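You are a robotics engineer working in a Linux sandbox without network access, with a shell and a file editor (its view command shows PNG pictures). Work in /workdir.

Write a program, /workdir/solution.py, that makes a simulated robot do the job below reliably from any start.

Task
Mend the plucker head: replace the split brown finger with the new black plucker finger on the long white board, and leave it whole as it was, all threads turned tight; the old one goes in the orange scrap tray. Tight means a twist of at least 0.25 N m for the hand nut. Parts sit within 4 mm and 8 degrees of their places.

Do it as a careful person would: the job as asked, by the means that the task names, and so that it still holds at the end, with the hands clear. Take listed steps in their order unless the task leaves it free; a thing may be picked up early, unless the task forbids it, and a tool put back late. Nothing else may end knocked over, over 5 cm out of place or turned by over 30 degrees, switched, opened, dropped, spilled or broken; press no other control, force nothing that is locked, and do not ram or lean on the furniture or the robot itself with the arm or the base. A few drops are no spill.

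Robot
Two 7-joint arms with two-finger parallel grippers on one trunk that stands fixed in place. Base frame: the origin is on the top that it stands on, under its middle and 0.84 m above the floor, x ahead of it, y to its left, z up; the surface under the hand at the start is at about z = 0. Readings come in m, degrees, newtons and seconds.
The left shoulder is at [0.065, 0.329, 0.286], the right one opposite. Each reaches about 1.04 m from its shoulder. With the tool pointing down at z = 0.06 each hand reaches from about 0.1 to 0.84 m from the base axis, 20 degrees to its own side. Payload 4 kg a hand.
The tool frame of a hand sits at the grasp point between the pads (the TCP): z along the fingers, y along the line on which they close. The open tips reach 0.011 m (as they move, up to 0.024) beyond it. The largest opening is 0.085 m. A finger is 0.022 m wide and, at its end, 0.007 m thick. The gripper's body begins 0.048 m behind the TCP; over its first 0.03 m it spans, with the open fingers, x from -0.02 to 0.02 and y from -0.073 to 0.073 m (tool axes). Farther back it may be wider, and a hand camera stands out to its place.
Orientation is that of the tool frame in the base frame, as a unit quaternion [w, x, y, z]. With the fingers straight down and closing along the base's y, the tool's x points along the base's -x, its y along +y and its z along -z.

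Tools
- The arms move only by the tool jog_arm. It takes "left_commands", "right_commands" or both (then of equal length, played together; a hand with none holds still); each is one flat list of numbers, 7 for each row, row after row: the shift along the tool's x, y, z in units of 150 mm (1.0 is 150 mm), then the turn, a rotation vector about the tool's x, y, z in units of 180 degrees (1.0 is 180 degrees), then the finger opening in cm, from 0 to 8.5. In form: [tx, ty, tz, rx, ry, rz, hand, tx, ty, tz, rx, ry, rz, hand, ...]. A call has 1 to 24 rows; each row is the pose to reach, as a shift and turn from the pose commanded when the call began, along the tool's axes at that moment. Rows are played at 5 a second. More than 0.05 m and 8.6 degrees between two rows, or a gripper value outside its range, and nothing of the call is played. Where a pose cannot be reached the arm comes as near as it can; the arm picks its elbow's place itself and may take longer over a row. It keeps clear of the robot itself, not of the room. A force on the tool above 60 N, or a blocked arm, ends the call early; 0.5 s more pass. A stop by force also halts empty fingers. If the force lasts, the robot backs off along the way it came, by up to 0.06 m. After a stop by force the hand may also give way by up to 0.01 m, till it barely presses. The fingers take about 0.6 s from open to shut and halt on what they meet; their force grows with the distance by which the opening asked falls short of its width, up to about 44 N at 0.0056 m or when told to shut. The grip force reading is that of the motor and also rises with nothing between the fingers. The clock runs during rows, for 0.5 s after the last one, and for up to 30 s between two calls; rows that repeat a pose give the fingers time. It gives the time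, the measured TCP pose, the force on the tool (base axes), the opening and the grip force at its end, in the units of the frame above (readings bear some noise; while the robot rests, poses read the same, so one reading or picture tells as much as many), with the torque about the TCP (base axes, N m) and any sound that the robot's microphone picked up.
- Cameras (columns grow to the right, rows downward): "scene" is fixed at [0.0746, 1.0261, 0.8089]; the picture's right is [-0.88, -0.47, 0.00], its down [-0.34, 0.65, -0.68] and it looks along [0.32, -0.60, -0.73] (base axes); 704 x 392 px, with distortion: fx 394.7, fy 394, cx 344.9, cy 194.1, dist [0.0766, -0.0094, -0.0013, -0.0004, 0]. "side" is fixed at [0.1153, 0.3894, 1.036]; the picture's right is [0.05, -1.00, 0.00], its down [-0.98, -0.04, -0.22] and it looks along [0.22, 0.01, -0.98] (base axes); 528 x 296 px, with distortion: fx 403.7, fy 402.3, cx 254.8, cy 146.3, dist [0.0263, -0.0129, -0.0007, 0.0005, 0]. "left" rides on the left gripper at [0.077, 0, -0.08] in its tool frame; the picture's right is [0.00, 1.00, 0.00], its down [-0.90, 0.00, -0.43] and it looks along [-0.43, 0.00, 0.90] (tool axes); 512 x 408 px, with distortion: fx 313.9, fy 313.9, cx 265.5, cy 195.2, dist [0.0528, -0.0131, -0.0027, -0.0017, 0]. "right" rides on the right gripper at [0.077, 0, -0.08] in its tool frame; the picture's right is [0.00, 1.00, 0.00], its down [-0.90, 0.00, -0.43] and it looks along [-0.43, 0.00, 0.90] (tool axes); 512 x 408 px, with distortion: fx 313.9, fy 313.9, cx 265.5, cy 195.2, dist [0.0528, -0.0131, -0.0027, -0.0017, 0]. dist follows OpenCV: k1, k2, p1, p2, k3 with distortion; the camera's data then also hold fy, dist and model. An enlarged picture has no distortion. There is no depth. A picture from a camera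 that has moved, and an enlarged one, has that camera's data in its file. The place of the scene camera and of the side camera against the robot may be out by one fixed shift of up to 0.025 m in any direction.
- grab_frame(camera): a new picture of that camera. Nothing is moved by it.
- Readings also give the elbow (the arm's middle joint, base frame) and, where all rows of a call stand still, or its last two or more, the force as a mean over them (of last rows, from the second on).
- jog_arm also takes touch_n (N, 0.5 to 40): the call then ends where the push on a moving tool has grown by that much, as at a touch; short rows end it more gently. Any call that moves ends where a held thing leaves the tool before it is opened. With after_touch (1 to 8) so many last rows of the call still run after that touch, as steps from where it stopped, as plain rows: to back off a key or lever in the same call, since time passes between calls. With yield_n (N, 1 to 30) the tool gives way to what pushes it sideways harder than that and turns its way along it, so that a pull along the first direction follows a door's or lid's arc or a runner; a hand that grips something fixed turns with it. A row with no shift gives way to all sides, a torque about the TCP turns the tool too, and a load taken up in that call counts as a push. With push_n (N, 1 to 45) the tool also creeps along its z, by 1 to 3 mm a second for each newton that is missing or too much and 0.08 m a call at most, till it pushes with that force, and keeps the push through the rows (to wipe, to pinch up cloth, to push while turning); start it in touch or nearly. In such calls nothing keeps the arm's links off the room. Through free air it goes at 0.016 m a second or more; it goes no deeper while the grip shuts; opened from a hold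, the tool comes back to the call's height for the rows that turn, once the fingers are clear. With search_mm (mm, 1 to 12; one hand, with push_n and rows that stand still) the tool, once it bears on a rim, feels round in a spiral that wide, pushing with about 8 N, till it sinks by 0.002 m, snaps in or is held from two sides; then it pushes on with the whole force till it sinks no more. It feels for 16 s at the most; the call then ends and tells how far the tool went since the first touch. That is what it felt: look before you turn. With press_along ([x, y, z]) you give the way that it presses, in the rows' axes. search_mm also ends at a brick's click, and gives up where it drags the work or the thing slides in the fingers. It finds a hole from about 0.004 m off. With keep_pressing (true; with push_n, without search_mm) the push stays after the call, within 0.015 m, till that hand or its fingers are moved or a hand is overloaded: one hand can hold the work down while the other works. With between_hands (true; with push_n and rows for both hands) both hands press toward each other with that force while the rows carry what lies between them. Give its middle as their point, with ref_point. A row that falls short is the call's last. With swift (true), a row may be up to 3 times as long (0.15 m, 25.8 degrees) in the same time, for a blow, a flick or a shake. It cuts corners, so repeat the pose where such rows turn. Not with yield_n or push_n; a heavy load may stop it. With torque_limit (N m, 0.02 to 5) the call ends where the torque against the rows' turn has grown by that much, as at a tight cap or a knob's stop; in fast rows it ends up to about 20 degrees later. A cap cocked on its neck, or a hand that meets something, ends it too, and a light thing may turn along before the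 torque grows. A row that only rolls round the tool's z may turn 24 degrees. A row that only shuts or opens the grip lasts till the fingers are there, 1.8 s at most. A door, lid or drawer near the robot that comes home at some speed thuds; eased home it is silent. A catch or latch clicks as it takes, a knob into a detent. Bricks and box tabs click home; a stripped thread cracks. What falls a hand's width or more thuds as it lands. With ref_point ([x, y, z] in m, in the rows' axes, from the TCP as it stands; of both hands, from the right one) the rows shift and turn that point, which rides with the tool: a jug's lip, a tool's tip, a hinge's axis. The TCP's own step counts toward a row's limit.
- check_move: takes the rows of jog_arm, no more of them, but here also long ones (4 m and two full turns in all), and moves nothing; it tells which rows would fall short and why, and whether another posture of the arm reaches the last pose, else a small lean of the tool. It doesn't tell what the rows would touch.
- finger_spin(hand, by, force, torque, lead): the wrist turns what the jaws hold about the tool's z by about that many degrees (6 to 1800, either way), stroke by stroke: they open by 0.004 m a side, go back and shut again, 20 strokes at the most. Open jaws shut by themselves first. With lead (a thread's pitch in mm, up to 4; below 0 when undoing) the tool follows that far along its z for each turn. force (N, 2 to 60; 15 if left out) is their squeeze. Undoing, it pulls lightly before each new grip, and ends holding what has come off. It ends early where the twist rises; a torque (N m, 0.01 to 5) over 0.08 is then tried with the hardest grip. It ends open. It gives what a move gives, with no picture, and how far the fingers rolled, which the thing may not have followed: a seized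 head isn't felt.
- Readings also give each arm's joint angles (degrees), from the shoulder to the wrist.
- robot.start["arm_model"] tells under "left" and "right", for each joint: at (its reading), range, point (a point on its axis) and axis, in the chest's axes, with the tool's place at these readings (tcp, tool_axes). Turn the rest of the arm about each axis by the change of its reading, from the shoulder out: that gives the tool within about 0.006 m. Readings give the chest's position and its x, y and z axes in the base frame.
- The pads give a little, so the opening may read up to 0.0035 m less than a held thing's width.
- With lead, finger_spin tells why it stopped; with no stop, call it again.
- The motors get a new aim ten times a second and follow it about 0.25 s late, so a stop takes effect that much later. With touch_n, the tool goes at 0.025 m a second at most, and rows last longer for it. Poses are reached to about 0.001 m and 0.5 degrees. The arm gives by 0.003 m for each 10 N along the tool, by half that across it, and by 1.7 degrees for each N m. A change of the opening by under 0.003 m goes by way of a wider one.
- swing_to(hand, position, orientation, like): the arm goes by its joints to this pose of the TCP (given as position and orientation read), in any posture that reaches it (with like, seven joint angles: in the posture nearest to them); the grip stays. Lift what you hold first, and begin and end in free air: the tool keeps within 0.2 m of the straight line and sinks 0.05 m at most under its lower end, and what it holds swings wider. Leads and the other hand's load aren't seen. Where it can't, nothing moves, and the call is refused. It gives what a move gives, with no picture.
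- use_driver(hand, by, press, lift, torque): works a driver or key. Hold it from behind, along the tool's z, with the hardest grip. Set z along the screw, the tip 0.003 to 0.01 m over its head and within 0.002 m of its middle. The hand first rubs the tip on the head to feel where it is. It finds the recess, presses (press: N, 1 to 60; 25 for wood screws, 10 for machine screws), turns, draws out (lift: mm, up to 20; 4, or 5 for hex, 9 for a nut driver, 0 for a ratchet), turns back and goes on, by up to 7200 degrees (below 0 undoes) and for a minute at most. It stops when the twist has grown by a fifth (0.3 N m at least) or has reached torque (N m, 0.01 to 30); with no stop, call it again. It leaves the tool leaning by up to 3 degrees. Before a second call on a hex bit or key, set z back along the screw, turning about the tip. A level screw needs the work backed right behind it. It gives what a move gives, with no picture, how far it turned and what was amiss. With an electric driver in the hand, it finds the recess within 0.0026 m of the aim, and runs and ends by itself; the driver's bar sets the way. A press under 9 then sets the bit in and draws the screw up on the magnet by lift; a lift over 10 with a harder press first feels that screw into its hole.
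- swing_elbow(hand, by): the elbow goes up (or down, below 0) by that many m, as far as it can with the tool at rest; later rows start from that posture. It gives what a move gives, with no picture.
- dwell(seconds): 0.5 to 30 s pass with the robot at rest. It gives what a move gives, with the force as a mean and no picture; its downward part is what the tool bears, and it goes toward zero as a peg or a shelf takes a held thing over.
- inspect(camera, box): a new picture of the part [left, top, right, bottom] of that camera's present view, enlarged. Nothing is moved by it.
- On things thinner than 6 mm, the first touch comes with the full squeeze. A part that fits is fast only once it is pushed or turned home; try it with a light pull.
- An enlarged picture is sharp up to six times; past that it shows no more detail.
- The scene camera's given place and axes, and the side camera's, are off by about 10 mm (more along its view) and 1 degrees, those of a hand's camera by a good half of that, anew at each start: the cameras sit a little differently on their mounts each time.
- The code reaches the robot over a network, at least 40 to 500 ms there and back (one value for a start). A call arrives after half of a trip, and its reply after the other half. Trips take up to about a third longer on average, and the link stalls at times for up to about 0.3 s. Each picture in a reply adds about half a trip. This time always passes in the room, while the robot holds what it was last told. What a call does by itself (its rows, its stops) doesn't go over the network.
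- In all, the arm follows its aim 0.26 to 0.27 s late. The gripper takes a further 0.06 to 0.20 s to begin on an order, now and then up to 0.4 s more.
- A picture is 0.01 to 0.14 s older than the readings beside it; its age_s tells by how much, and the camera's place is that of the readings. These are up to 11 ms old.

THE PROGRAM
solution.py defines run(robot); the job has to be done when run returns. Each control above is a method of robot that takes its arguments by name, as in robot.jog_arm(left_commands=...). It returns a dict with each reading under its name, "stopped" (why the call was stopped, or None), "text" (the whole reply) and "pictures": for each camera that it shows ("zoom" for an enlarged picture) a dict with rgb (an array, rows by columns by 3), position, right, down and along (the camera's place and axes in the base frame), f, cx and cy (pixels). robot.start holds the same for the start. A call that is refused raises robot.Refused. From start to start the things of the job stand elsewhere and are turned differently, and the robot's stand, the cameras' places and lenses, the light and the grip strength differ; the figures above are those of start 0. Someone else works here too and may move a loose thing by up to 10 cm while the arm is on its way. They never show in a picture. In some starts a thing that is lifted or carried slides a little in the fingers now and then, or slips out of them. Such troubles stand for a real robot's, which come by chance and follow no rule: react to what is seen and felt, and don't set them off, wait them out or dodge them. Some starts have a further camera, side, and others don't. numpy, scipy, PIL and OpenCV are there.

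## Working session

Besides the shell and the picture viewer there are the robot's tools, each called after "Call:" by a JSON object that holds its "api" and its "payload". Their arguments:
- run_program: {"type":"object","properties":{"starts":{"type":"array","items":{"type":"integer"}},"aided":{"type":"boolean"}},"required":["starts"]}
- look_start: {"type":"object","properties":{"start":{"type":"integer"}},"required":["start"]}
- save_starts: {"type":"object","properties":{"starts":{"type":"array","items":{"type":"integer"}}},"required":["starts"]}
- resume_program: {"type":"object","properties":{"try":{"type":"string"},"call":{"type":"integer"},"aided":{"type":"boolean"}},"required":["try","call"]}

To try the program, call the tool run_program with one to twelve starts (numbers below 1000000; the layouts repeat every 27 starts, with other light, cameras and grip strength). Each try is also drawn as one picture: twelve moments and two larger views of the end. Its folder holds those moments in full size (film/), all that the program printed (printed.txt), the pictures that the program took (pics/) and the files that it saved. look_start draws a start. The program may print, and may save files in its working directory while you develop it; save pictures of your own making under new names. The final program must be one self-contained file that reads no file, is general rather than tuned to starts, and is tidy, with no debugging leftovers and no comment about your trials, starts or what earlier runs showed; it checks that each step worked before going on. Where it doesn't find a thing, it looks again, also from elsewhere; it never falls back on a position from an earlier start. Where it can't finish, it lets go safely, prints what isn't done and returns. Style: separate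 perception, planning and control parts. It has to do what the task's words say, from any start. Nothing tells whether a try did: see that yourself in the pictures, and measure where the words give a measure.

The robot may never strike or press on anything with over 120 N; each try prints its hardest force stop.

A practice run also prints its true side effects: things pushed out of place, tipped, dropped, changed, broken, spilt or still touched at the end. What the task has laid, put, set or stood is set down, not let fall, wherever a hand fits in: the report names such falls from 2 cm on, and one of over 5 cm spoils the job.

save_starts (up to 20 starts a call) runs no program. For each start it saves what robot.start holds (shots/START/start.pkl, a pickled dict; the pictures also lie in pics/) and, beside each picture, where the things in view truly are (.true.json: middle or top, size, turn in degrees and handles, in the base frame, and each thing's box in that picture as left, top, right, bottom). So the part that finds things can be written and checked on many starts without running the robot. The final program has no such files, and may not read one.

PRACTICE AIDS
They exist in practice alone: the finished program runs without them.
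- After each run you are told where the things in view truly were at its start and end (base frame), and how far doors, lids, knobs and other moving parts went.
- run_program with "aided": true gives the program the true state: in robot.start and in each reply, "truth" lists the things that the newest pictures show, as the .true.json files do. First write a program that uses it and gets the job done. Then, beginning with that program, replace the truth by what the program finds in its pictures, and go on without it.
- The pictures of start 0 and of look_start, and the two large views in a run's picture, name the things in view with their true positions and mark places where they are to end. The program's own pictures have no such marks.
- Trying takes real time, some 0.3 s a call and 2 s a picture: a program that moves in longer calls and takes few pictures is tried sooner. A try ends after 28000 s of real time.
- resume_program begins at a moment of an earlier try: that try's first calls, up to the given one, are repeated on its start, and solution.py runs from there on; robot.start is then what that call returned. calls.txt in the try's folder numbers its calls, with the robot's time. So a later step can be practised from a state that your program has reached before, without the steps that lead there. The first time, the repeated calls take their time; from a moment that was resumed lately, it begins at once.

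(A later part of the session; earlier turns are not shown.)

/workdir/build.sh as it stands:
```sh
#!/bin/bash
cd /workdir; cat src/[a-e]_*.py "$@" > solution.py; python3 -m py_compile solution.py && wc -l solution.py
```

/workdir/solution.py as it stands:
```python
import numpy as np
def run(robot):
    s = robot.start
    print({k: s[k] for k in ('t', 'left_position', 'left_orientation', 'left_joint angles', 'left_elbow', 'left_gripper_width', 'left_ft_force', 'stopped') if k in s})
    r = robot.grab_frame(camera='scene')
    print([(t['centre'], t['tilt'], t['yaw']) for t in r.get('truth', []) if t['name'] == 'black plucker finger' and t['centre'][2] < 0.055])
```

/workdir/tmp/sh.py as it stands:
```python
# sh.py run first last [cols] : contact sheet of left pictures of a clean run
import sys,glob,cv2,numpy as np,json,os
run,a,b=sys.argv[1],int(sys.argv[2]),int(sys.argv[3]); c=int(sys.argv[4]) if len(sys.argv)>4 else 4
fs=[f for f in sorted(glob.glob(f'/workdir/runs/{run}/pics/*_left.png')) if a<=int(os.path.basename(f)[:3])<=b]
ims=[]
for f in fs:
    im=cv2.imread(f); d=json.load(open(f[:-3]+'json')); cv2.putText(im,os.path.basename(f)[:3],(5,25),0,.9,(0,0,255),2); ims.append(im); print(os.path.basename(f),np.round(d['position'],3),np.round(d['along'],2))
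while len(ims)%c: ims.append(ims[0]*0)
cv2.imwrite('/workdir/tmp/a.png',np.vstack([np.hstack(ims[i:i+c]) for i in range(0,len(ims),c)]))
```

Call:
{"api": "resume_program", "payload": {"try": "020_start92", "call": 106, "aided": true}}

```text
start 92: the program ran to its end; ended at 270 s after 1 calls; force stops 2, the hardest at 69 N; side effects: none; picture: runs/027_start92/film.png
truly, at the start (base frame, m): black plucker finger middle [0.396, 0.267, 0.064], turned -90.0 degrees; black plucker finger middle [0.433, 0.304, 0.064], turned -90.0 degrees; black plucker finger middle [0.433, 0.356, 0.064], turned -90.0 degrees; black plucker finger middle [0.396, 0.393, 0.064], turned -90.0 degrees; black plucker finger middle [0.344, 0.393, 0.064], turned -90.0 degrees; black plucker finger middle [0.537, 0.167, 0.01], turned -99.0 degrees; black plucker finger middle [0.307, 0.304, 0.064], turned -90.0 degrees; black plucker finger middle [0.344, 0.267, 0.064], turned -90.0 degrees; finger plate middle [0.37, 0.33, 0.069], turned -90.0 degrees; hand nut middle [0.37, 0.33, 0.1], turned -90.0 degrees; split brown finger middle [0.307, 0.356, 0.064], turned -90.0 degrees; plucker scrap top [0.34, 0.77, 0.018], turned -90.0 degrees; food box middle [0.58, 0.0, 0.52], turned -90.0 degrees; spray bottle trigger middle [0.613, 0.07, 0.225], turned to -0.0 degrees (shut 0.0, open 20.0); lid middle [0.58, 0.0, 0.549], turned -90.0 degrees; spice jar middle [0.58, 0.37, 0.54], turned -90.0 degrees
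truly, at the end (base frame, m): black plucker finger middle [0.396, 0.267, 0.064], turned -90.0 degrees; black plucker finger middle [0.433, 0.304, 0.064], turned -90.0 degrees; black plucker finger middle [0.433, 0.356, 0.064], turned -90.0 degrees; black plucker finger middle [0.396, 0.393, 0.064], turned -90.0 degrees; black plucker finger middle [0.344, 0.393, 0.064], turned -90.0 degrees; black plucker finger middle [0.279, 0.549, 0.024], turned 22.0 degrees; black plucker finger middle [0.307, 0.304, 0.064], turned -90.0 degrees; black plucker finger middle [0.344, 0.267, 0.064], turned -90.0 degrees; finger plate middle [0.37, 0.33, 0.069], turned -90.0 degrees; hand nut middle [0.37, 0.33, 0.1], turned -90.0 degrees; split brown finger middle [0.307, 0.356, 0.064], turned -90.0 degrees; plucker scrap top [0.34, 0.77, 0.018], turned -90.0 degrees; plucker head leaflet middle [0.603, 0.434, 0.133], turned -90.0 degrees; spice jar middle [0.58, 0.37, 0.54], turned -90.0 degrees; lid middle [0.58, 0.37, 0.585], turned -90.0 degrees; spice jar middle [0.58, 0.27, 0.54], turned -90.0 degrees
truly, parts that move: spray bottle trigger turns from 0 (shut) to 20 (open) degrees: -0 at the start, -0 to -0 on the way, -0 at the end
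{'t': 269.4, 'left_position': [0.5124, 0.4578, 0.308], 'left_orientation': [-0.441, 0.667, -0.6, -0.009], 'left_joint angles': [15.8, 8.0, 5.5, 122.8, 72.8, 44.8, 20.0], 'left_elbow': [0.1184, 0.3179, 0.6991], 'left_gripper_width': 0.0282, 'left_ft_force': [-0.1, -0.5, -0.7], 'stopped': None}
[([0.279, 0.549, 0.024], 98, 22.0)]
```

```bash
cd /workdir; ./build.sh; cat tmp/sw.py; for r in 019_start65 019_start72; do echo == $r; grep -n -A400 'move_part new finger aside' runs/$r/log.txt | grep -v 'LOOK\|TRUE\|= find\|odd_s' | cut -c1-200 | head -75; done
```

```text
1594 solution.py
exec(open('dev.py').read())
import re
np.set_printoptions(precision=0)
m=ArmModel(pickle.load(open('shots/0/start.pkl','rb')),'left')
def gaps(j):
    tool,p,_=m.forward(j); w=m.wrist(tool)
    return np.array([w[0]-wrist_limit(w[1]),shelf_gap(np.linspace(p[3],w,4)[:2]),shelf_gap(np.linspace(w,tool.p,7)[:4]),shelf_gap(tool.apply(hand_points(.085))),tool.p[2],tool.p[0]])*1000
print('hit',gaps(np.array([-31,12,6,105,-9,57,-42.])))
seen=[]
for run in sorted(glob.glob(f'runs/{sys.argv[1]}')):
    prev=None
    for l in open(run+'/log.txt'):
        x=re.search(r'#(\d+) (\w+) .* J \[(.*?)\]',l)
        if not x: continue
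        j=np.array(x[3].split(),float)
        if x[2]=='swing_to':
            G=np.array([gaps(q) for q in np.linspace(prev,j,15)])
            if G[:,0].max()>-5 or G[:,1].min()<80 or G[:,2].min()<50: print(run,x[1],prev,j,G[:,0].max().round(),G[:,1:5].min(0),G[:,5].max().round())
        prev=j
== 019_start65
48: > move_part new finger aside
49-  = grasping  new finger [<[280. 200.  50.] t0.0>0 s157>, <[300. 160.  50.] t0.0>0 s157>, <[250. 170.  50.] t0.0>0 s157> ..8] 60 -> None (0.2s)
50-  = grasping  new finger [<[320.  550.   25.5] t98.0>150 s-30>, <[320.  550.   25.5] t98.0>120 s-60>, <[350.  550.   25.5] t98.0>150 s-30> ..30] 180 -> READY [ 530.8  166.9   29.1   -0.9  -32.  -18
51-  > grasp new finger READY [ 530.8  166.9   29.1   -0.9  -32.  -181.5]
52-   #30 jog_arm 1  t 85.8 [471.8 230.9 126.6  -6.9 -19.1 -19.5] w 0.0277 F [0.4, 0.2, 0.7] J [ 63  40  77 128 -76  48  81] 
53-   > get_ready 
54-    #31 jog_arm 1  t 86.8 [471.4 231.5 140.2  -6.9 -19.1 -19.5] w 0.0277 F [0.3, 1.1, 0.2] J [ 65  38  79 128 -72  48  78] 
55-    #32 jog_arm 3  t 88.3 [413.9 232.7 220.3  -6.9 -19.3 -19.5] w 0.0277 F [-0.7, -0.9, -0.9] J [ 90  30 106 128 -52  54  64] 
56-    #33 swing_to   t 94.0 [329.2 185.8 263.1 -10.3 -19.5 -28. ] w 0.0277 F [0.6, 0.6, -0.3] J [ 28 -12   0 130   0  40   0] 
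57-   #34 jog_arm 23  t 99.5 [ 530.3  167.2   69.1   -1.3  -31.9 -181.8] w 0.0277 F [-0.2, 0.0, 0.5] J [ 61  44  49 127  59 -20  90] 
59-   #36 jog_arm 10 {'touch_n': 3} t 102.8 [ 530.8  166.    30.1   -1.1  -31.9 -181.6] w 0.0277 F [0.7, 1.0, -0.5] J [ 62  52  51 128  51 -28  93] 
60-   #37 jog_arm 1  t 103.9 [ 531.3  166.9   28.8   -1.   -32.1 -181.8] w 0.0277 F [0.0, 0.3, 0.0] J [ 62  53  51 128  50 -28  94] 
61-   #38 jog_arm 1  t 105.3 [ 531.4  166.8   29.    -0.6  -31.9 -181.9] w 0.0172 F [0.4, 0.2, 1.0] J [ 62  53  51 127  51 -27  93] 
62-  > lift 0.0080
63-   #39 jog_arm 3 {'touch_n': 10} t 106.7 [ 530.5  167.7   36.7   -0.6  -31.8 -181.9] w 0.0172 F [-0.4, 0.7, 0.2] J [ 62  51  50 127  52 -26  93] 
64-   #40 jog_arm 2  t 108.0 [ 531.5  167.7   85.3   -0.6  -31.8 -181.9] w 0.0172 F [0.6, -0.6, -0.7] J [ 59  39  45 126  63 -14  88] 
66-   = check_grip new finger <[ 5.   0.  17.7] t50.1>180 s-1> v14 -> <[ 7.9  0.9 15.1] t50.1>180 s-1> (0.1s)
68-  > set_down [<[320.  550.   25.5] t98.0>150 s-30>, <[320.  550.   25.5] t98.0>120 s-60>, <[350.  550.   25.5] t98.0>150 s-30> ..30]
69-   > bring [<[320.  550.   25.5] t98.0>150 s-30>, <[320.  550.   25.5] t98.0>120 s-60>, <[350.  550.   25.5] t98.0>150 s-30> ..30]
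70-    #42 jog_arm 3  t 110.7 [ 530.   167.4  172.5   -0.8  -31.8 -181.7] w 0.0172 F [0.2, -0.1, 0.4] J [ 25  21  -2 120  56  17 104] 
71-    #43 jog_arm 20  t 115.5 [270.8 547.9 174.8  27.9  16.  -60.3] w 0.0171 F [-0.1, -0.3, 1.0] J [  0  16  17 128  36  50  51] 
72-    #44 jog_arm 3  t 116.9 [269.6 549.2  96.3  27.3  16.4 -60.4] w 0.0171 F [-0.6, -0.1, -0.4] J [  0  29  20 133  41  34  42] 
74-    = check_grip new finger <[ 7.9  0.9 15.1] t50.1>180 s-1> v15 -> <[10.8  0.9 13.3] t50.1>180 s-1> (0.1s)
76-    #46 jog_arm 1  t 118.7 [272.2 552.3  83.9  27.6  15.8 -60.2] w 0.0171 F [-0.9, -0.2, -0.8] J [  0  32  21 133  42  31  40] 
77-    #47 jog_arm 1  t 119.7 [269.5 552.5  83.9  27.6  16.2 -60.2] w 0.0171 F [-0.1, -0.6, 0.2] J [  0  32  21 133  42  31  40] 
78-   #48 jog_arm 17 {'touch_n': 3} t 123.0 [268.7 552.9  42.9  27.6  16.2 -60.3] w 0.0171 F [0.2, -0.9, 0.3] J [  2  40  24 134  46  22  33] stopped in row 12 (left hand): the force on the tool chang
79-   > release
80-    #49 jog_arm 1  t 124.7 [268.9 553.   42.9  27.6  16.2 -60.2] w 0.0281 F [-0.2, -0.6, -1.2] J [  2  40  24 134  46  22  33] 
81-    #50 jog_arm 2  t 125.9 [269.3 552.7  85.9  27.5  16.2 -60.3] w 0.0281 F [-0.4, -0.3, 0.0] J [  0  31  21 133  43  31  40] 
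82- > take_stock
83-  > look_over_bench
84-   > get_ready
85-    #51 jog_arm 2  t 127.2 [268.8 551.  138.8  27.4  16.  -60.3] w 0.0281 F [0.4, 0.2, -0.5] J [ -1  22  18 131  38  42  47] 
86-    #52 jog_arm 3  t 128.6 [227.3 554.1 219.3  27.5  16.  -60.3] w 0.0281 F [0.0, 0.4, -1.2] J [ -2   5  18 130  36  57  57] 
87-    #53 swing_to   t 132.5 [365.  328.6 262.8  -0.1 -22.1   0.1] w 0.0281 F [-0.2, 0.5, -0.9] J [  0 -12   0 130   0  40   0] 
88-   #54 jog_arm 1  t 133.9 [365.  328.7 262.7  -0.1 -22.1  -0. ] w 0.0846 F [-0.1, 0.4, -1.0] J [  0 -12   0 130   0  40   0] 
89-   #55 jog_arm 6  t 136.1 [316.9 137.7 267.2  -5.4 -23.2 -13.6] w 0.0846 F [-0.8, -0.4, 0.3] J [  6 -10 -36 126   9  41 -35] 
91-   #57 jog_arm 6  t 138.9 [316.8 334.9 264.   -0.3 -24.2  -0.5] w 0.0846 F [-0.6, 0.4, 0.1] J [  4 -22   5 136   2  41   0] 
93-   #59 jog_arm 6  t 141.5 [313.5 527.6 264.8   5.4 -23.1  13. ] w 0.0846 F [-1.5, 0.0, -0.3] J [  5 -14  46 129  -1  40  30] 
95-   #61 jog_arm 6  t 144.4 [317.  734.1 262.2   8.6 -22.2  21. ] w 0.0846 F [0.4, 0.7, 0.1] J [-21  24  67 105 -50  63  85] 
98-  > check_head
99-   > get_ready
100-    #63 swing_to   t 150.3 [365.6 329.2 263.1   0.  -21.7   0. ] w 0.0846 F [-0.8, 0.7, -0.2] J [  0 -12   0 130   0  40   0] 
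101-   #64 jog_arm 2  t 151.8 [359.1 269.1 230.7   0.1  -8.4  -0.8] w 0.0846 F [0.2, 0.0, -0.4] J [  4   0  -9 123   2  49 -14] 
103-   #66 jog_arm 4  t 154.1 [358.1 399.3 226.8  -0.5  -8.   -0.8] w 0.0846 F [0.5, 0.0, -0.2] J [-10   0   6 123  -4  49  19] 
112-  > locate new finger [v16, v17, v18 ..4]
113-   #68 jog_arm 7  t 157.4 [289.5 501.  150.7   5.6  -5.7  45.4] w 0.0846 F [-0.1, 0.3, -0.5] J [-20   6  17 136  -2  30  -7] 
115-   #70 jog_arm 3  t 159.5 [214.4 574.4 151.    5.8  -5.6  45.5] w 0.0846 F [0.6, -0.2, -0.4] J [-38   7  24 135 -10  31  24] 
119- > locate new finger
120-  #72 jog_arm 3  t 163.4 [290.2 505.8 146.2   6.2  -5.1  46.1] w 0.0846 F [-0.5, -0.6, -0.3] J [-19   8  18 135  -1  30  -8] 
122-  #74 jog_arm 3  t 165.5 [212.8 579.1 148.8   5.7  -5.7  46.1] w 0.0846 F [0.6, 0.5, -0.6] J [-40   8  24 135 -11  31  26] 
126: > move_part new finger aside
127-  = grasping  new finger [<[280. 460.  50.] t0.0>0 s157>, <[330. 480.  50.] t0.0>0 s157>, <[330. 600.  50.] t0.0>0 s157> ..4] 60 -> [255.3 577.8  40.  -46.4 -25.6 -61.1] (0.3s)
128-  > grasp new finger [255.3 577.8  40.  -46.4 -25.6 -61.1]
129-   #76 jog_arm 1  t 170.4 [212.9 578.9 148.6   5.7  -5.7  46.1] w 0.0281 F [-0.5, -0.6, 0.3] J [-40   8  24 135 -11  31  26] 
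130-   #77 jog_arm 18  t 174.8 [257.9 577.3  77.4 -46.4 -25.7 -61. ] w 0.0281 F [-0.6, 0.2, 0.9] J [-93  54 -19 101 -19  69 151] 
131-   #78 jog_arm 1  t 175.9 [255.6 577.5  77.2 -46.3 -25.8 -60.9] w 0.0281 F [0.0, -0.2, 0.5] J [-93  54 -19 102 -19  69 151] 
133-   #80 jog_arm 10 {'touch_n': 3} t 179.3 [254.5 577.5  38.4 -46.3 -25.9 -60.8] w 0.0281 F [0.8, -0.3, 0.1] J [-93  59 -18 101 -18  65 152] 
134-   #81 jog_arm 1  t 180.3 [255.  577.7  39.9 -46.6 -25.4 -61.4] w 0.0281 F [0.0, 0.1, 0.9] J [-93  59 -18 100 -18  66 152] 
135-   #82 jog_arm 1  t 181.8 [254.9 577.7  39.8 -46.6 -25.4 -61.4] w 0.0153 F [-0.3, -1.0, -0.2] J [-93  59 -18 100 -18  66 152] 
136-  > lift 0.0080
137-   #83 jog_arm 2 {'touch_n': 10} t 183.0 [255.6 577.   47.5 -46.6 -25.4 -61.4] w 0.0153 F [-0.3, 0.9, 0.8] J [-93  58 -19 101 -18  66 152] 
138-   #84 jog_arm 1  t 184.0 [255.1 576.3  81.9 -46.4 -25.4 -61.4] w 0.0153 F [-0.3, -0.1, 0.0] J [-93  54 -20 102 -19  69 150] 
140-   = check_grip new finger <[ 4.4  0.  29.3] t135.1>180 s-180> v27 -> <[ 2.9  0.1 31. ] t135.1>180 s-180> (0.1s)
142-  > set_down [<[280. 460.  50.] t0.0>0 s157>, <[330. 480.  50.] t0.0>0 s157>, <[330. 600.  50.] t0.0>0 s157> ..4]
143-   > bring [<[280. 460.  50.] t0.0>0 s157>, <[330. 480.  50.] t0.0>0 s157>, <[330. 600.  50.] t0.0>0 s157> ..4]
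144-    #86 jog_arm 1  t 185.7 [256.1 577.7 117.2 -46.4 -25.4 -61.4] w 0.0153 F [0.3, -0.2, 0.0] J [-94  49 -21 101 -19  73 148] 
145-    #87 jog_arm 21  t 190.7 [282.9 479.9 113.5 -44.6   5.9  82.1] w 0.0153 F [-0.4, 0.5, 0.0] J [-40  43  24 107 -29  80   0] 
147-    = check_grip new finger <[ 2.9  0.1 31. ] t135.1>180 s-180> v28 -> <[ 3.  0. 31.] t135.1>180 s-180> (0.1s)
149-   #89 jog_arm 17 {'touch_n': 3} t 194.7 [282.  480.   73.5 -44.8   5.8  82. ] w 0.0153 F [0.9, -0.1, 0.8] J [-41  48  22 108 -31  76   2] stopped in row 13 (left hand): the force on the tool chan
150-   > release
151-    #90 jog_arm 1  t 196.5 [282.8 479.2  73.4 -44.7   5.9  82. ] w 0.0266 F [0.6, 0.4, 0.2] J [-41  48  22 108 -31  76   2] 
152-    #91 jog_arm 2  t 197.7 [282.4 478.7 127.2 -44.5   5.7  82.1] w 0.0266 F [0.6, -0.2, 0.2] J [-40  41  24 107 -28  82  -1] 
153- > take_stock
154-  > look_over_bench
== 019_start72
48: > move_part new finger aside
49-  = grasping  new finger [<[280.  200.   49.5] t0.0>0 s157>, <[300.  160.   49.5] t0.0>0 s157>, <[250.  170.   49.5] t0.0>0 s157> ..8] 60 -> None (0.2s)
50-  = grasping  new finger [<[340. 550.  25.] t98.0>150 s-30>, <[310. 550.  25.] t98.0>150 s-30>, <[310. 550.  25.] t98.0>120 s-60> ..30] 180 -> [ 532.6  181.5   28.3    7.3  -31.2 -166.8] (0.6s)
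51-  > grasp new finger [ 532.6  181.5   28.3    7.3  -31.2 -166.8]
52-   #30 jog_arm 1  t 74.1 [471.6 246.8 124.5  -6.4 -19.1 -17.8] w 0.0287 F [0.3, 0.2, -0.3] J [ 17  20  11 128 -30  14  38] 
53-   #31 jog_arm 22  t 79.2 [ 534.   179.1   67.4    7.4  -31.3 -167. ] w 0.0287 F [-0.7, 0.3, 0.0] J [ 58  42  38 123  39  -2  95] 
54-   #32 jog_arm 1  t 80.1 [ 533.8  181.7   67.5    7.5  -31.3 -166.7] w 0.0287 F [-0.3, 0.6, 0.4] J [ 57  42  38 123  39  -2  96] 
55-   #33 jog_arm 1  t 81.0 [ 532.5  181.4   67.3    7.   -31.1 -166.7] w 0.0287 F [0.2, 0.2, -0.6] J [ 57  41  37 123  39  -3  96] 
57-   #35 jog_arm 10 {'touch_n': 3} t 83.9 [ 532.   182.9   28.1    7.2  -31.1 -166.6] w 0.0287 F [0.3, -0.5, -0.3] J [ 58  49  40 124  36 -10  94] 
58-   #36 jog_arm 1  t 84.7 [ 532.2  181.5   28.2    7.   -31.1 -166.7] w 0.0287 F [1.3, 0.5, 0.6] J [ 59  49  40 124  36 -10  94] 
59-   #37 jog_arm 1  t 86.0 [ 532.2  181.6   29.8    7.5  -31.3 -166.7] w 0.0173 F [1.0, 1.0, 2.4] J [ 59  49  41 124  36 -10  94] 
60-  > lift 0.0080
61-   #38 jog_arm 2 {'touch_n': 10} t 87.0 [ 532.7  180.7   36.4    7.5  -31.3 -166.7] w 0.0173 F [0.9, 0.3, -1.5] J [ 59  48  40 124  37  -8  94] 
62-   #39 jog_arm 2  t 88.1 [ 532.1  183.2   85.9    7.5  -31.3 -166.7] w 0.0173 F [-0.4, -0.9, -0.4] J [ 56  38  36 123  40   1  96] 
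64-   = check_grip new finger <[ 5.2  0.  19.6] t49.8>-180 s-0> v14 -> <[ 6.2  0.2 18. ] t49.8>-180 s-0> (0.1s)
66-  > set_down [<[340. 550.  25.] t98.0>150 s-30>, <[310. 550.  25.] t98.0>150 s-30>, <[310. 550.  25.] t98.0>120 s-60> ..30]
67-   > bring [<[340. 550.  25.] t98.0>150 s-30>, <[310. 550.  25.] t98.0>150 s-30>, <[310. 550.  25.] t98.0>120 s-60> ..30]
68-    #41 jog_arm 3  t 90.0 [ 534.4  181.2  173.     7.5  -31.3 -166.7] w 0.0173 F [-0.8, 1.0, -0.1] J [ 48  23  23 118  37  20 105] 
69-    #42 jog_arm 17  t 94.1 [271.5 546.4 171.3  27.6  16.5 -60.1] w 0.0173 F [0.0, 0.3, 0.1] J [ 26  22  52 129  22  43  67] 
70-    #43 jog_arm 3  t 95.3 [271.4 546.8 100.7  27.7  16.5 -60. ] w 0.0173 F [0.2, 0.0, 0.7] J [ 19  34  46 133  18  28  66] 
72-    = check_grip new finger <[ 6.2  0.2 18. ] t49.8>-180 s-0> v15 -> <[ 6.7  0.1 17.6] t49.8>-180 s-0> (0.1s)
74-   #45 jog_arm 21 {'touch_n': 3} t 99.7 [272.9 546.2  43.9  28.1  16.1 -60. ] w 0.0173 F [-0.8, -0.3, 1.5] J [ 15  44  41 135  16  17  62] stopped in row 16 (left hand): the force on the tool chang
75-   > release
76-    #46 jog_arm 1  t 100.7 [272.9 546.2  43.8  28.1  16.1 -60. ] w 0.0281 F [-0.3, 0.5, 0.2] J [ 15  44  41 135  16  17  62] 
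77-    #47 jog_arm 2  t 101.8 [273.2 547.5  84.3  27.9  16.1 -60. ] w 0.0281 F [1.1, -0.2, -1.0] J [ 17  36  44 134  19  24  64] 
78- > take_stock
79-  > look_over_bench
80-   > get_ready
81-    #48 jog_arm 2  t 102.9 [273.6 546.6 139.5  28.   16.1 -59.8] w 0.0281 F [0.1, -0.4, -0.2] J [ 22  26  48 131  22  36  65] 
82-    #49 jog_arm 3  t 104.2 [228.  549.6 220.3  28.   15.9 -60. ] w 0.0281 F [0.5, -0.1, 0.2] J [ 32   6  54 131  34  55  60] 
83-    #50 swing_to   t 108.1 [366.1 328.8 262.8   0.4 -21.9   0.1] w 0.0281 F [-0.2, 0.0, 0.1] J [  1 -12   0 130   1  40  -1] 
84-   #51 jog_arm 1  t 109.5 [366.3 328.5 263.   -0.1 -21.7   0.1] w 0.0851 F [0.1, -0.4, -0.3] J [  1 -12   1 130   0  40   0] 
85-   #52 jog_arm 6  t 111.4 [313.9 132.4 260.7  -5.2 -23.8 -13.7] w 0.0851 F [0.3, -0.9, -0.6] J [  7  -9 -39 127  12  40 -40] 
87-   #54 jog_arm 6  t 113.5 [317.4 331.4 256.5  -0.8 -23.8  -0.5] w 0.0851 F [0.9, 0.5, -0.6] J [  6 -21   5 137   2  40  -1] 
89-   #56 jog_arm 6  t 115.8 [312.3 525.7 262.4   5.6 -23.4  13.1] w 0.0851 F [-0.3, -0.7, 0.3] J [  5 -15  46 130  -1  40  30] 
91-   #58 jog_arm 6  t 119.0 [320.1 725.7 261.6   8.6 -22.2  21.1] w 0.0851 F [0.3, -0.1, 0.9] J [-19  23  67 106 -49  62  84] 
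94-  > check_head
95-   > get_ready
96-    #60 swing_to   t 125.2 [366.3 328.8 263.3   0.  -21.8   0. ] w 0.0851 F [0.1, 0.0, -0.4] J [  0 -12   0 130   0  40   0] 
97-   #61 jog_arm 3  t 126.6 [354.6 265.7 222.8  -0.2  -8.3  -0.9] w 0.0851 F [-1.4, 0.1, -0.2] J [  4   0 -10 124   2  48 -14] 
99-   #63 jog_arm 4  t 129.2 [356.9 393.5 225.7   0.   -7.9  -1.1] w 0.0851 F [0.4, -0.2, 0.1] J [-10   0   5 124  -3  49  17] 
108-  > locate new finger [v16, v17, v18 ..4]
109-   #65 jog_arm 7  t 132.8 [294.  494.1 146.    5.7  -5.8  45.4] w 0.0851 F [-0.4, -1.6, -0.4] J [-19   7  16 136  -1  29  -9] 
111-   #67 jog_arm 4  t 134.6 [216.7 568.4 142.3   5.5  -5.5  45.3] w 0.0851 F [-0.4, -0.1, 0.0] J [-39   8  22 136 -10  29  24] 
115- > locate new finger
116-  #69 jog_arm 3  t 138.7 [294.9 499.  145.6   5.9  -5.2  45.5] w 0.0851 F [-0.1, 0.3, 0.2] J [-18   8  17 135  -1  30  -9] 
118-  #71 jog_arm 4  t 140.6 [212.9 566.8 140.2   5.5  -5.8  45.5] w 0.0851 F [-0.2, 0.2, 0.4] J [-40   8  22 137 -11  28  26] 
122: > move_part new finger aside
123-  = grasping  new finger [<[280.  460.   49.5] t0.0>0 s157>, <[320.  470.   49.5] t0.0>0 s157>, <[330.  600.   49.5] t0.0>0 s157> ..5] 60 -> [256.4 573.9  39.5 -46.7 -25.1 -61.7] (0.3s)
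124-  > grasp new finger [256.4 573.9  39.5 -46.7 -25.1 -61.7]
125-   #73 jog_arm 1  t 144.6 [213.2 566.7 140.1   5.5  -5.8  45.5] w 0.0281 F [-0.3, 0.0, 0.0] J [-40   8  22 137 -11  28  26] 
126-   #74 jog_arm 18  t 148.9 [256.2 574.1  79.8 -46.8 -25.4 -61.8] w 0.0281 F [0.3, 0.5, -0.5] J [-92  54 -18 102 -20  70 152] 
128-   #76 jog_arm 11 {'touch_n': 3} t 152.2 [256.6 574.1  37.  -46.8 -25.4 -61.5] w 0.0281 F [0.2, 0.3, 0.6] J [-92  59 -18 101 -19  65 153] 
129-   #77 jog_arm 1  t 153.1 [255.8 573.3  39.3 -46.6 -25.3 -61.6] w 0.0281 F [-0.2, 0.3, 0.1] J [-92  59 -18 101 -19  65 153] 
130-   #78 jog_arm 1  t 153.9 [256.6 573.9  40.3 -46.8 -25.3 -61.6] w 0.0281 F [0.0, 0.7, 0.3] J [-92  59 -18 101 -19  66 153] 
131-   #79 jog_arm 1  t 154.9 [256.6 574.   40.3 -46.4 -24.9 -61.4] w 0.0148 F [0.7, -0.2, 0.3] J [-92  58 -18 101 -19  65 153] 
132-  > lift 0.0080
133-   #80 jog_arm 2 {'touch_n': 10} t 156.0 [256.5 574.   49.4 -46.4 -24.9 -61.5] w 0.0148 F [-0.7, -0.4, 0.5] J [-92  57 -18 102 -19  66 152] 
134-   #81 jog_arm 1  t 157.0 [257.3 572.3  80.7 -46.5 -25.  -61.4] w 0.0148 F [0.2, 0.1, -1.0] J [-92  53 -19 102 -20  69 151] 
136-   = check_grip new finger <[ 3.8  0.  29.7] t134.6>-180 s-180> v27 -> <[ 3.3  0.7 31.6] t134.6>-180 s-180> (0.1s)
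138-  > set_down [<[280.  460.   49.5] t0.0>0 s157>, <[320.  470.   49.5] t0.0>0 s157>, <[330.  600.   49.5] t0.0>0 s157> ..5]
139-   > bring [<[280.  460.   49.5] t0.0>0 s157>, <[320.  470.   49.5] t0.0>0 s157>, <[330.  600.   49.5] t0.0>0 s157> ..5]
140-    #83 jog_arm 2  t 158.5 [256.4 573.1 117.5 -46.4 -24.9 -61.4] w 0.0148 F [0.6, 0.3, 0.2] J [-93  49 -20 102 -20  73 149] 
141-    #84 jog_arm 22  t 164.3 [280.7 481.5 114.2 -44.8   5.9  82.1] w 0.0148 F [0.2, 0.8, 0.3] J [-40  44  24 107 -29  81   0] 
143-    = check_grip new finger <[ 3.3  0.7 31.6] t134.6>-180 s-180> v28 -> <[ 3.1  0.8 31.8] t134.6>-180 s-180> (0.1s)
145-    #86 jog_arm 1  t 165.8 [282.1 479.5 114.5 -45.    6.1  82.8] w 0.0148 F [0.4, -0.2, -0.6] J [-39  44  25 107 -29  81   0] 
146-    #87 jog_arm 1  t 166.6 [281.7 480.8 114.  -45.    5.8  82.8] w 0.0148 F [0.0, -0.3, 0.4] J [-40  44  25 107 -29  81   0] 
147-   #88 jog_arm 17 {'touch_n': 3} t 169.8 [281.5 480.9  73.4 -45.    5.8  82.8] w 0.0148 F [-0.2, -0.6, 1.0] J [-40  49  23 108 -32  76   2] stopped in row 12 (left hand): the force on the tool cha
148-   > release
149-    #89 jog_arm 1  t 171.4 [281.6 480.9  73.4 -44.9   5.9  82.7] w 0.0253 F [0.1, 0.0, 0.1] J [-40  49  23 108 -32  76   2] 
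150-    #90 jog_arm 2  t 172.6 [281.2 481.  126.3 -44.8   5.8  82.8] w 0.0253 F [0.1, -0.2, -0.3] J [-40  42  25 107 -29  82  -1] 
151- > take_stock
152-  > look_over_bench
153-   > get_ready
154-    #91 jog_arm 1  t 173.4 [282.  480.6 139.5 -44.9   5.9  82.7] w 0.0253 F [0.0, 0.2, 0.0] J [-39  40  25 106 -28  84  -2] 
```

```bash
cd /workdir; for s in $(seq 1 40); do if ! grep -q "'ok': True" tmp/fk/$s.txt; then echo "=== $s"; grep -v '^Putting\|settles\|(at' tmp/fk/$s.txt | cut -c1-170 | uniq -c | tail -9; fi; done
```

```text
=== 1
      1    -- dropped split finger [233.6 423.9  24.6] 98
      1 Setback: the split finger slipped out of the jaws.
      1    -- dropped new finger [426.3 454.2  24.6] 98
      1 Setback: the new finger slipped out of the jaws.
      1    -- dropped new finger [432.1 330.7  53.6] 98
      1 Setback: the new finger slipped out of the jaws.
      4 Setback: there is no way to take hold of the new finger.
      1 Not done: the new finger is not fitted; the plate is not on; the nut is not tight.
      1 RESULT 1 17 {'ok': False, 't': 597, 'calls': 206, 'pics': 105, 'warn': []} 184
=== 7
      1    -- dropped split finger [128.6 609.7  10.6] 98
      1 Setback: the split finger slipped out of the jaws.
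      1    -- dropped new finger [246.  419.4  24.6] 98
      1 Setback: the new finger slipped out of the jaws.
      1    -- dropped new finger [247.9 418.3  24.6] 98
      1 Setback: the new finger slipped out of the jaws.
      6 Setback: there is no way to take hold of the hand nut.
      1 Not done: the nut is not tight.
      1 RESULT 7 18 {'ok': False, 't': 975, 'calls': 401, 'pics': 201, 'warn': []} 205
=== 10
      1    -- dropped hand nut [286.8 154.3  28.5] 0
      1 Setback: the hand nut slipped out of the jaws.
      1    -- dropped finger plate [338.9 497.2  51.4] 11
      1 Setback: the finger plate slipped out of the jaws.
      4 Setback: there is no way to take hold of the finger plate.
      1 Not done: the split finger is not in the tray; the new finger is not fitted; the plate is not on; the nut is not tight.
      1 RESULT 10 25 {'ok': False, 't': 375, 'calls': 97, 'pics': 53, 'warn': []} 33
=== 11
      1    -- dropped finger plate [357.  386.3 120.8] 7
      1 Setback: the finger plate slipped out of the jaws.
      1    -- dropped split finger [242.9 400.1  24.6] 98
      1 Setback: the split finger slipped out of the jaws.
      1    -- dropped finger plate [311.9 500.3  49. ] 10
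      1 Setback: the finger plate slipped out of the jaws.
      5 Setback: there is no way to take hold of the finger plate.
      1 Not done: the plate is not on; the nut is not tight.
      1 RESULT 11 3 {'ok': False, 't': 632, 'calls': 227, 'pics': 118, 'warn': []} 65
=== 13
      1            ~~~~~~~~~~^^^^^^^^^^^^^^^^^^^^^^^^^^^^^^^^^^^^^^^^^^^^^^^^^^^^^^^^^^^^^^^^^^^^^^^^^^^^^^^^^^^^^^^
      1   File "<string>", line 29, in _call
      1   File "/workdir/tmp/snap/src/d_arm.py", line 51, in _call
      1     self.reading = getattr(self.robot, tool)(**arguments)
      1                    ~~~~~~~~~~~~~~~~~~~~~~~~~^^^^^^^^^^^^^
      1   File "<string>", line 146, in jog_arm
      1 TypeError: argument of type 'Part' is not iterable
      1 
      1 RESULT 13 11 {'ok': False, 't': 382, 'calls': 105, 'pics': 48, 'warn': []} 43
=== 14
      1    -- dropped hand nut [260.6 179.   28.5] 0
      1 Setback: the hand nut slipped out of the jaws.
      1    -- dropped new finger [364.5 277.6  53.6] 98
      1 Setback: the new finger slipped out of the jaws.
      5 Setback: there is no way to take hold of the new finger.
      1 Not done: the new finger is not fitted; the plate is not on; the nut is not tight.
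      1 RESULT 14 3 {'ok': False, 't': 518, 'calls': 166, 'pics': 83, 'warn': []} 220
=== 16
      1            ~~~~~~~~~~^^^^^^^^^^^^^^^^^^^^^^^^^^^^^^^^^^^^^^^^^^^^^^^^^^^^^^^^^^^^^^^^^^^^^^^^^^^^^^^^^^^^^^^
      1   File "<string>", line 29, in _call
      1   File "/workdir/tmp/snap/src/d_arm.py", line 51, in _call
      1     self.reading = getattr(self.robot, tool)(**arguments)
      1                    ~~~~~~~~~~~~~~~~~~~~~~~~~^^^^^^^^^^^^^
      1   File "<string>", line 146, in jog_arm
      1 TypeError: argument of type 'Part' is not iterable
      1 
      1 RESULT 16 19 {'ok': False, 't': 271, 'calls': 51, 'pics': 24, 'warn': []} 39
=== 18
      1    -- dropped new finger [286.2 547.6  24.6] 98
      1 Setback: the new finger slipped out of the jaws.
      1    -- dropped hand nut [300.5 166.7  28.5] 0
      1 Setback: the hand nut slipped out of the jaws.
      1    -- dropped finger plate [343.3 494.5  59.2] 16
      1 Setback: the finger plate slipped out of the jaws.
      4 Setback: there is no way to take hold of the finger plate.
      1 Not done: the split finger is not in the tray; the new finger is not fitted; the plate is not on; the nut is not tight.
      1 RESULT 18 11 {'ok': False, 't': 530, 'calls': 175, 'pics': 91, 'warn': []} 75
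=== 19
      1            ~~~~~~~~~~^^^^^^^^^^^^^^^^^^^^^^^^^^^^^^^^^^^^^^^^^^^^^^^^^^^^^^^^^^^^^^^^^^^^^^^^^^^^^^^^^^^^^^^
      1   File "<string>", line 29, in _call
      1   File "/workdir/tmp/snap/src/d_arm.py", line 51, in _call
      1     self.reading = getattr(self.robot, tool)(**arguments)
      1                    ~~~~~~~~~~~~~~~~~~~~~~~~~^^^^^^^^^^^^^
      1   File "<string>", line 146, in jog_arm
      1 TypeError: argument of type 'Part' is not iterable
      1 
      1 RESULT 19 19 {'ok': False, 't': 380, 'calls': 99, 'pics': 48, 'warn': []} 101
=== 22
      1            ~~~~~~~~~~^^^^^^^^^^^^^^^^^^^^^^^^^^^^^^^^^^^^^^^^^^^^^^^^^^^^^^^^^^^^^^^^^^^^^^^^^^^^^^^^^^^^^^^
      1   File "<string>", line 29, in _call
      1   File "/workdir/tmp/snap/src/d_arm.py", line 51, in _call
      1     self.reading = getattr(self.robot, tool)(**arguments)
      1                    ~~~~~~~~~~~~~~~~~~~~~~~~~^^^^^^^^^^^^^
      1   File "<string>", line 146, in jog_arm
      1 TypeError: argument of type 'Part' is not iterable
      1 
      1 RESULT 22 25 {'ok': False, 't': 267, 'calls': 48, 'pics': 22, 'warn': []} 51
=== 25
      1            ~~~~~~~~~~^^^^^^^^^^^^^^^^^^^^^^^^^^^^^^^^^^^^^^^^^^^^^^^^^^^^^^^^^^^^^^^^^^^^^^^^^^^^^^^^^^^^^^^
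      1   File "<string>", line 29, in _call
      1   File "/workdir/tmp/snap/src/d_arm.py", line 51, in _call
      1     self.reading = getattr(self.robot, tool)(**arguments)
      1                    ~~~~~~~~~~~~~~~~~~~~~~~~~^^^^^^^^^^^^^
      1   File "<string>", line 146, in jog_arm
      1 TypeError: argument of type 'Part' is not iterable
      1 
      1 RESULT 25 17 {'ok': False, 't': 273, 'calls': 50, 'pics': 24, 'warn': []} 44
=== 26
      1            ~~~~~~~~~~^^^^^^^^^^^^^^^^^^^^^^^^^^^^^^^^^^^^^^^^^^^^^^^^^^^^^^^^^^^^^^^^^^^^^^^^^^^^^^^^^^^^^^^
      1   File "<string>", line 29, in _call
      1   File "/workdir/tmp/snap/src/d_arm.py", line 51, in _call
      1     self.reading = getattr(self.robot, tool)(**arguments)
      1                    ~~~~~~~~~~~~~~~~~~~~~~~~~^^^^^^^^^^^^^
      1   File "<string>", line 146, in jog_arm
      1 TypeError: argument of type 'Part' is not iterable
      1 
      1 RESULT 26 26 {'ok': False, 't': 270, 'calls': 50, 'pics': 24, 'warn': []} 32
=== 29
      1    -- dropped new finger [502.3 190.4  10.6] 98
      1 Setback: the new finger slipped out of the jaws.
      5 Setback: there is no way to take hold of the new finger.
      1 Not done: the split finger is not in the tray; the new finger is not fitted.
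      1 RESULT 29 18 {'ok': False, 't': 204, 'calls': 97, 'pics': 57, 'warn': []} 152
=== 30
      1            ~~~~~~~~~~^^^^^^^^^^^^^^^^^^^^^^^^^^^^^^^^^^^^^^^^^^^^^^^^^^^^^^^^^^^^^^^^^^^^^^^^^^^^^^^^^^^^^^^
      1   File "<string>", line 29, in _call
      1   File "/workdir/tmp/snap/src/d_arm.py", line 51, in _call
      1     self.reading = getattr(self.robot, tool)(**arguments)
      1                    ~~~~~~~~~~~~~~~~~~~~~~~~~^^^^^^^^^^^^^
      1   File "<string>", line 146, in jog_arm
      1 TypeError: argument of type 'Part' is not iterable
      1 
      1 RESULT 30 1 {'ok': False, 't': 271, 'calls': 50, 'pics': 24, 'warn': []} 30
=== 32
      1    -- dropped new finger [538.  140.1  10.6] 98
      1 Setback: the new finger slipped out of the jaws.
      5 Setback: there is no way to take hold of the new finger.
      1 Not done: the split finger is not in the tray; the new finger is not fitted.
      1 RESULT 32 11 {'ok': False, 't': 204, 'calls': 97, 'pics': 57, 'warn': []} 129
=== 35
      1            ~~~~~~~~~~^^^^^^^^^^^^^^^^^^^^^^^^^^^^^^^^^^^^^^^^^^^^^^^^^^^^^^^^^^^^^^^^^^^^^^^^^^^^^^^^^^^^^^^
      1   File "<string>", line 29, in _call
      1   File "/workdir/tmp/snap/src/d_arm.py", line 51, in _call
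      1     self.reading = getattr(self.robot, tool)(**arguments)
      1                    ~~~~~~~~~~~~~~~~~~~~~~~~~^^^^^^^^^^^^^
      1   File "<string>", line 146, in jog_arm
      1 TypeError: argument of type 'Part' is not iterable
      1 
      1 RESULT 35 1 {'ok': False, 't': 633, 'calls': 231, 'pics': 109, 'warn': []} 81
=== 39
      1    -- dropped new finger [539.1 183.   10.6] 98
      1 Setback: the new finger slipped out of the jaws.
      1    -- dropped new finger [525.3 269.5 126.8] 89
      1 Setback: the new finger slipped out of the jaws.
      1    !! 126 hit hand-new finger [0.5 0.2 0.1]
      4 Setback: the new finger is not to be found.
      1 Not done: the split finger is not in the tray; the new finger is not fitted.
      1 RESULT 39 18 {'ok': False, 't': 698, 'calls': 306, 'pics': 235, 'warn': ['hit hand-new finger']} 157
```

```bash
cd /workdir; python3 tmp/sh.py 020_start99 30 75 4; sed -n 28,60p runs/020_start99/calls.txt | tr '\n' ';'
```

```text
031_left.png [0.518 0.134 0.227] [-0.09  0.03 -1.  ]
033_left.png [0.518 0.235 0.229] [-0.09  0.03 -1.  ]
036_left.png [0.518 0.135 0.221] [-0.09  0.03 -1.  ]
038_left.png [0.516 0.234 0.228] [-0.08  0.03 -1.  ]
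043_left.png [0.429 0.158 0.098] [ 0.82  0.19 -0.54]
053_left.png [0.35  0.125 0.367] [-0.03  0.01 -1.  ]
056_left.png [0.352 0.332 0.364] [-0.02 -0.   -1.  ]
058_left.png [0.353 0.533 0.366] [-0.03 -0.   -1.  ]
061_left.png [0.354 0.739 0.37 ] [-0.02 -0.   -1.  ]
065_left.png [0.42  0.266 0.315] [-0.3   0.01 -0.95]
067_left.png [0.419 0.394 0.32 ] [-0.3  -0.   -0.95]
070_left.png [0.518 0.133 0.226] [-0.09  0.03 -1.  ]
072_left.png [0.516 0.236 0.227] [-0.09  0.03 -1.  ]
28 66.1 s grab_frame;29 67.6 s jog_arm;30 67.8 s grab_frame;31 83.3 s jog_arm;32 88.5 s jog_arm;33 88.7 s grab_frame;34 90.2 s jog_arm;35 91.4 s jog_arm;36 92.7 s jog_arm;37 94.1 s jog_arm;38 100.0 s swing_to;39 101.4 s jog_arm;40 103.5 s jog_arm;41 103.7 s grab_frame;42 105.8 s jog_arm;43 106.0 s grab_frame;44 108.3 s jog_arm;45 108.5 s grab_frame;46 111.8 s jog_arm;47 112.0 s grab_frame;48 118.2 s swing_to;49 119.8 s jog_arm;50 120.0 s grab_frame;51 121.8 s jog_arm;52 122.0 s grab_frame;53 125.7 s jog_arm;54 126.0 s grab_frame;55 127.5 s jog_arm;56 127.7 s grab_frame;57 143.7 s jog_arm;58 145.7 s jog_arm;59 146.6 s jog_arm;60 146.8 s grab_frame;
```

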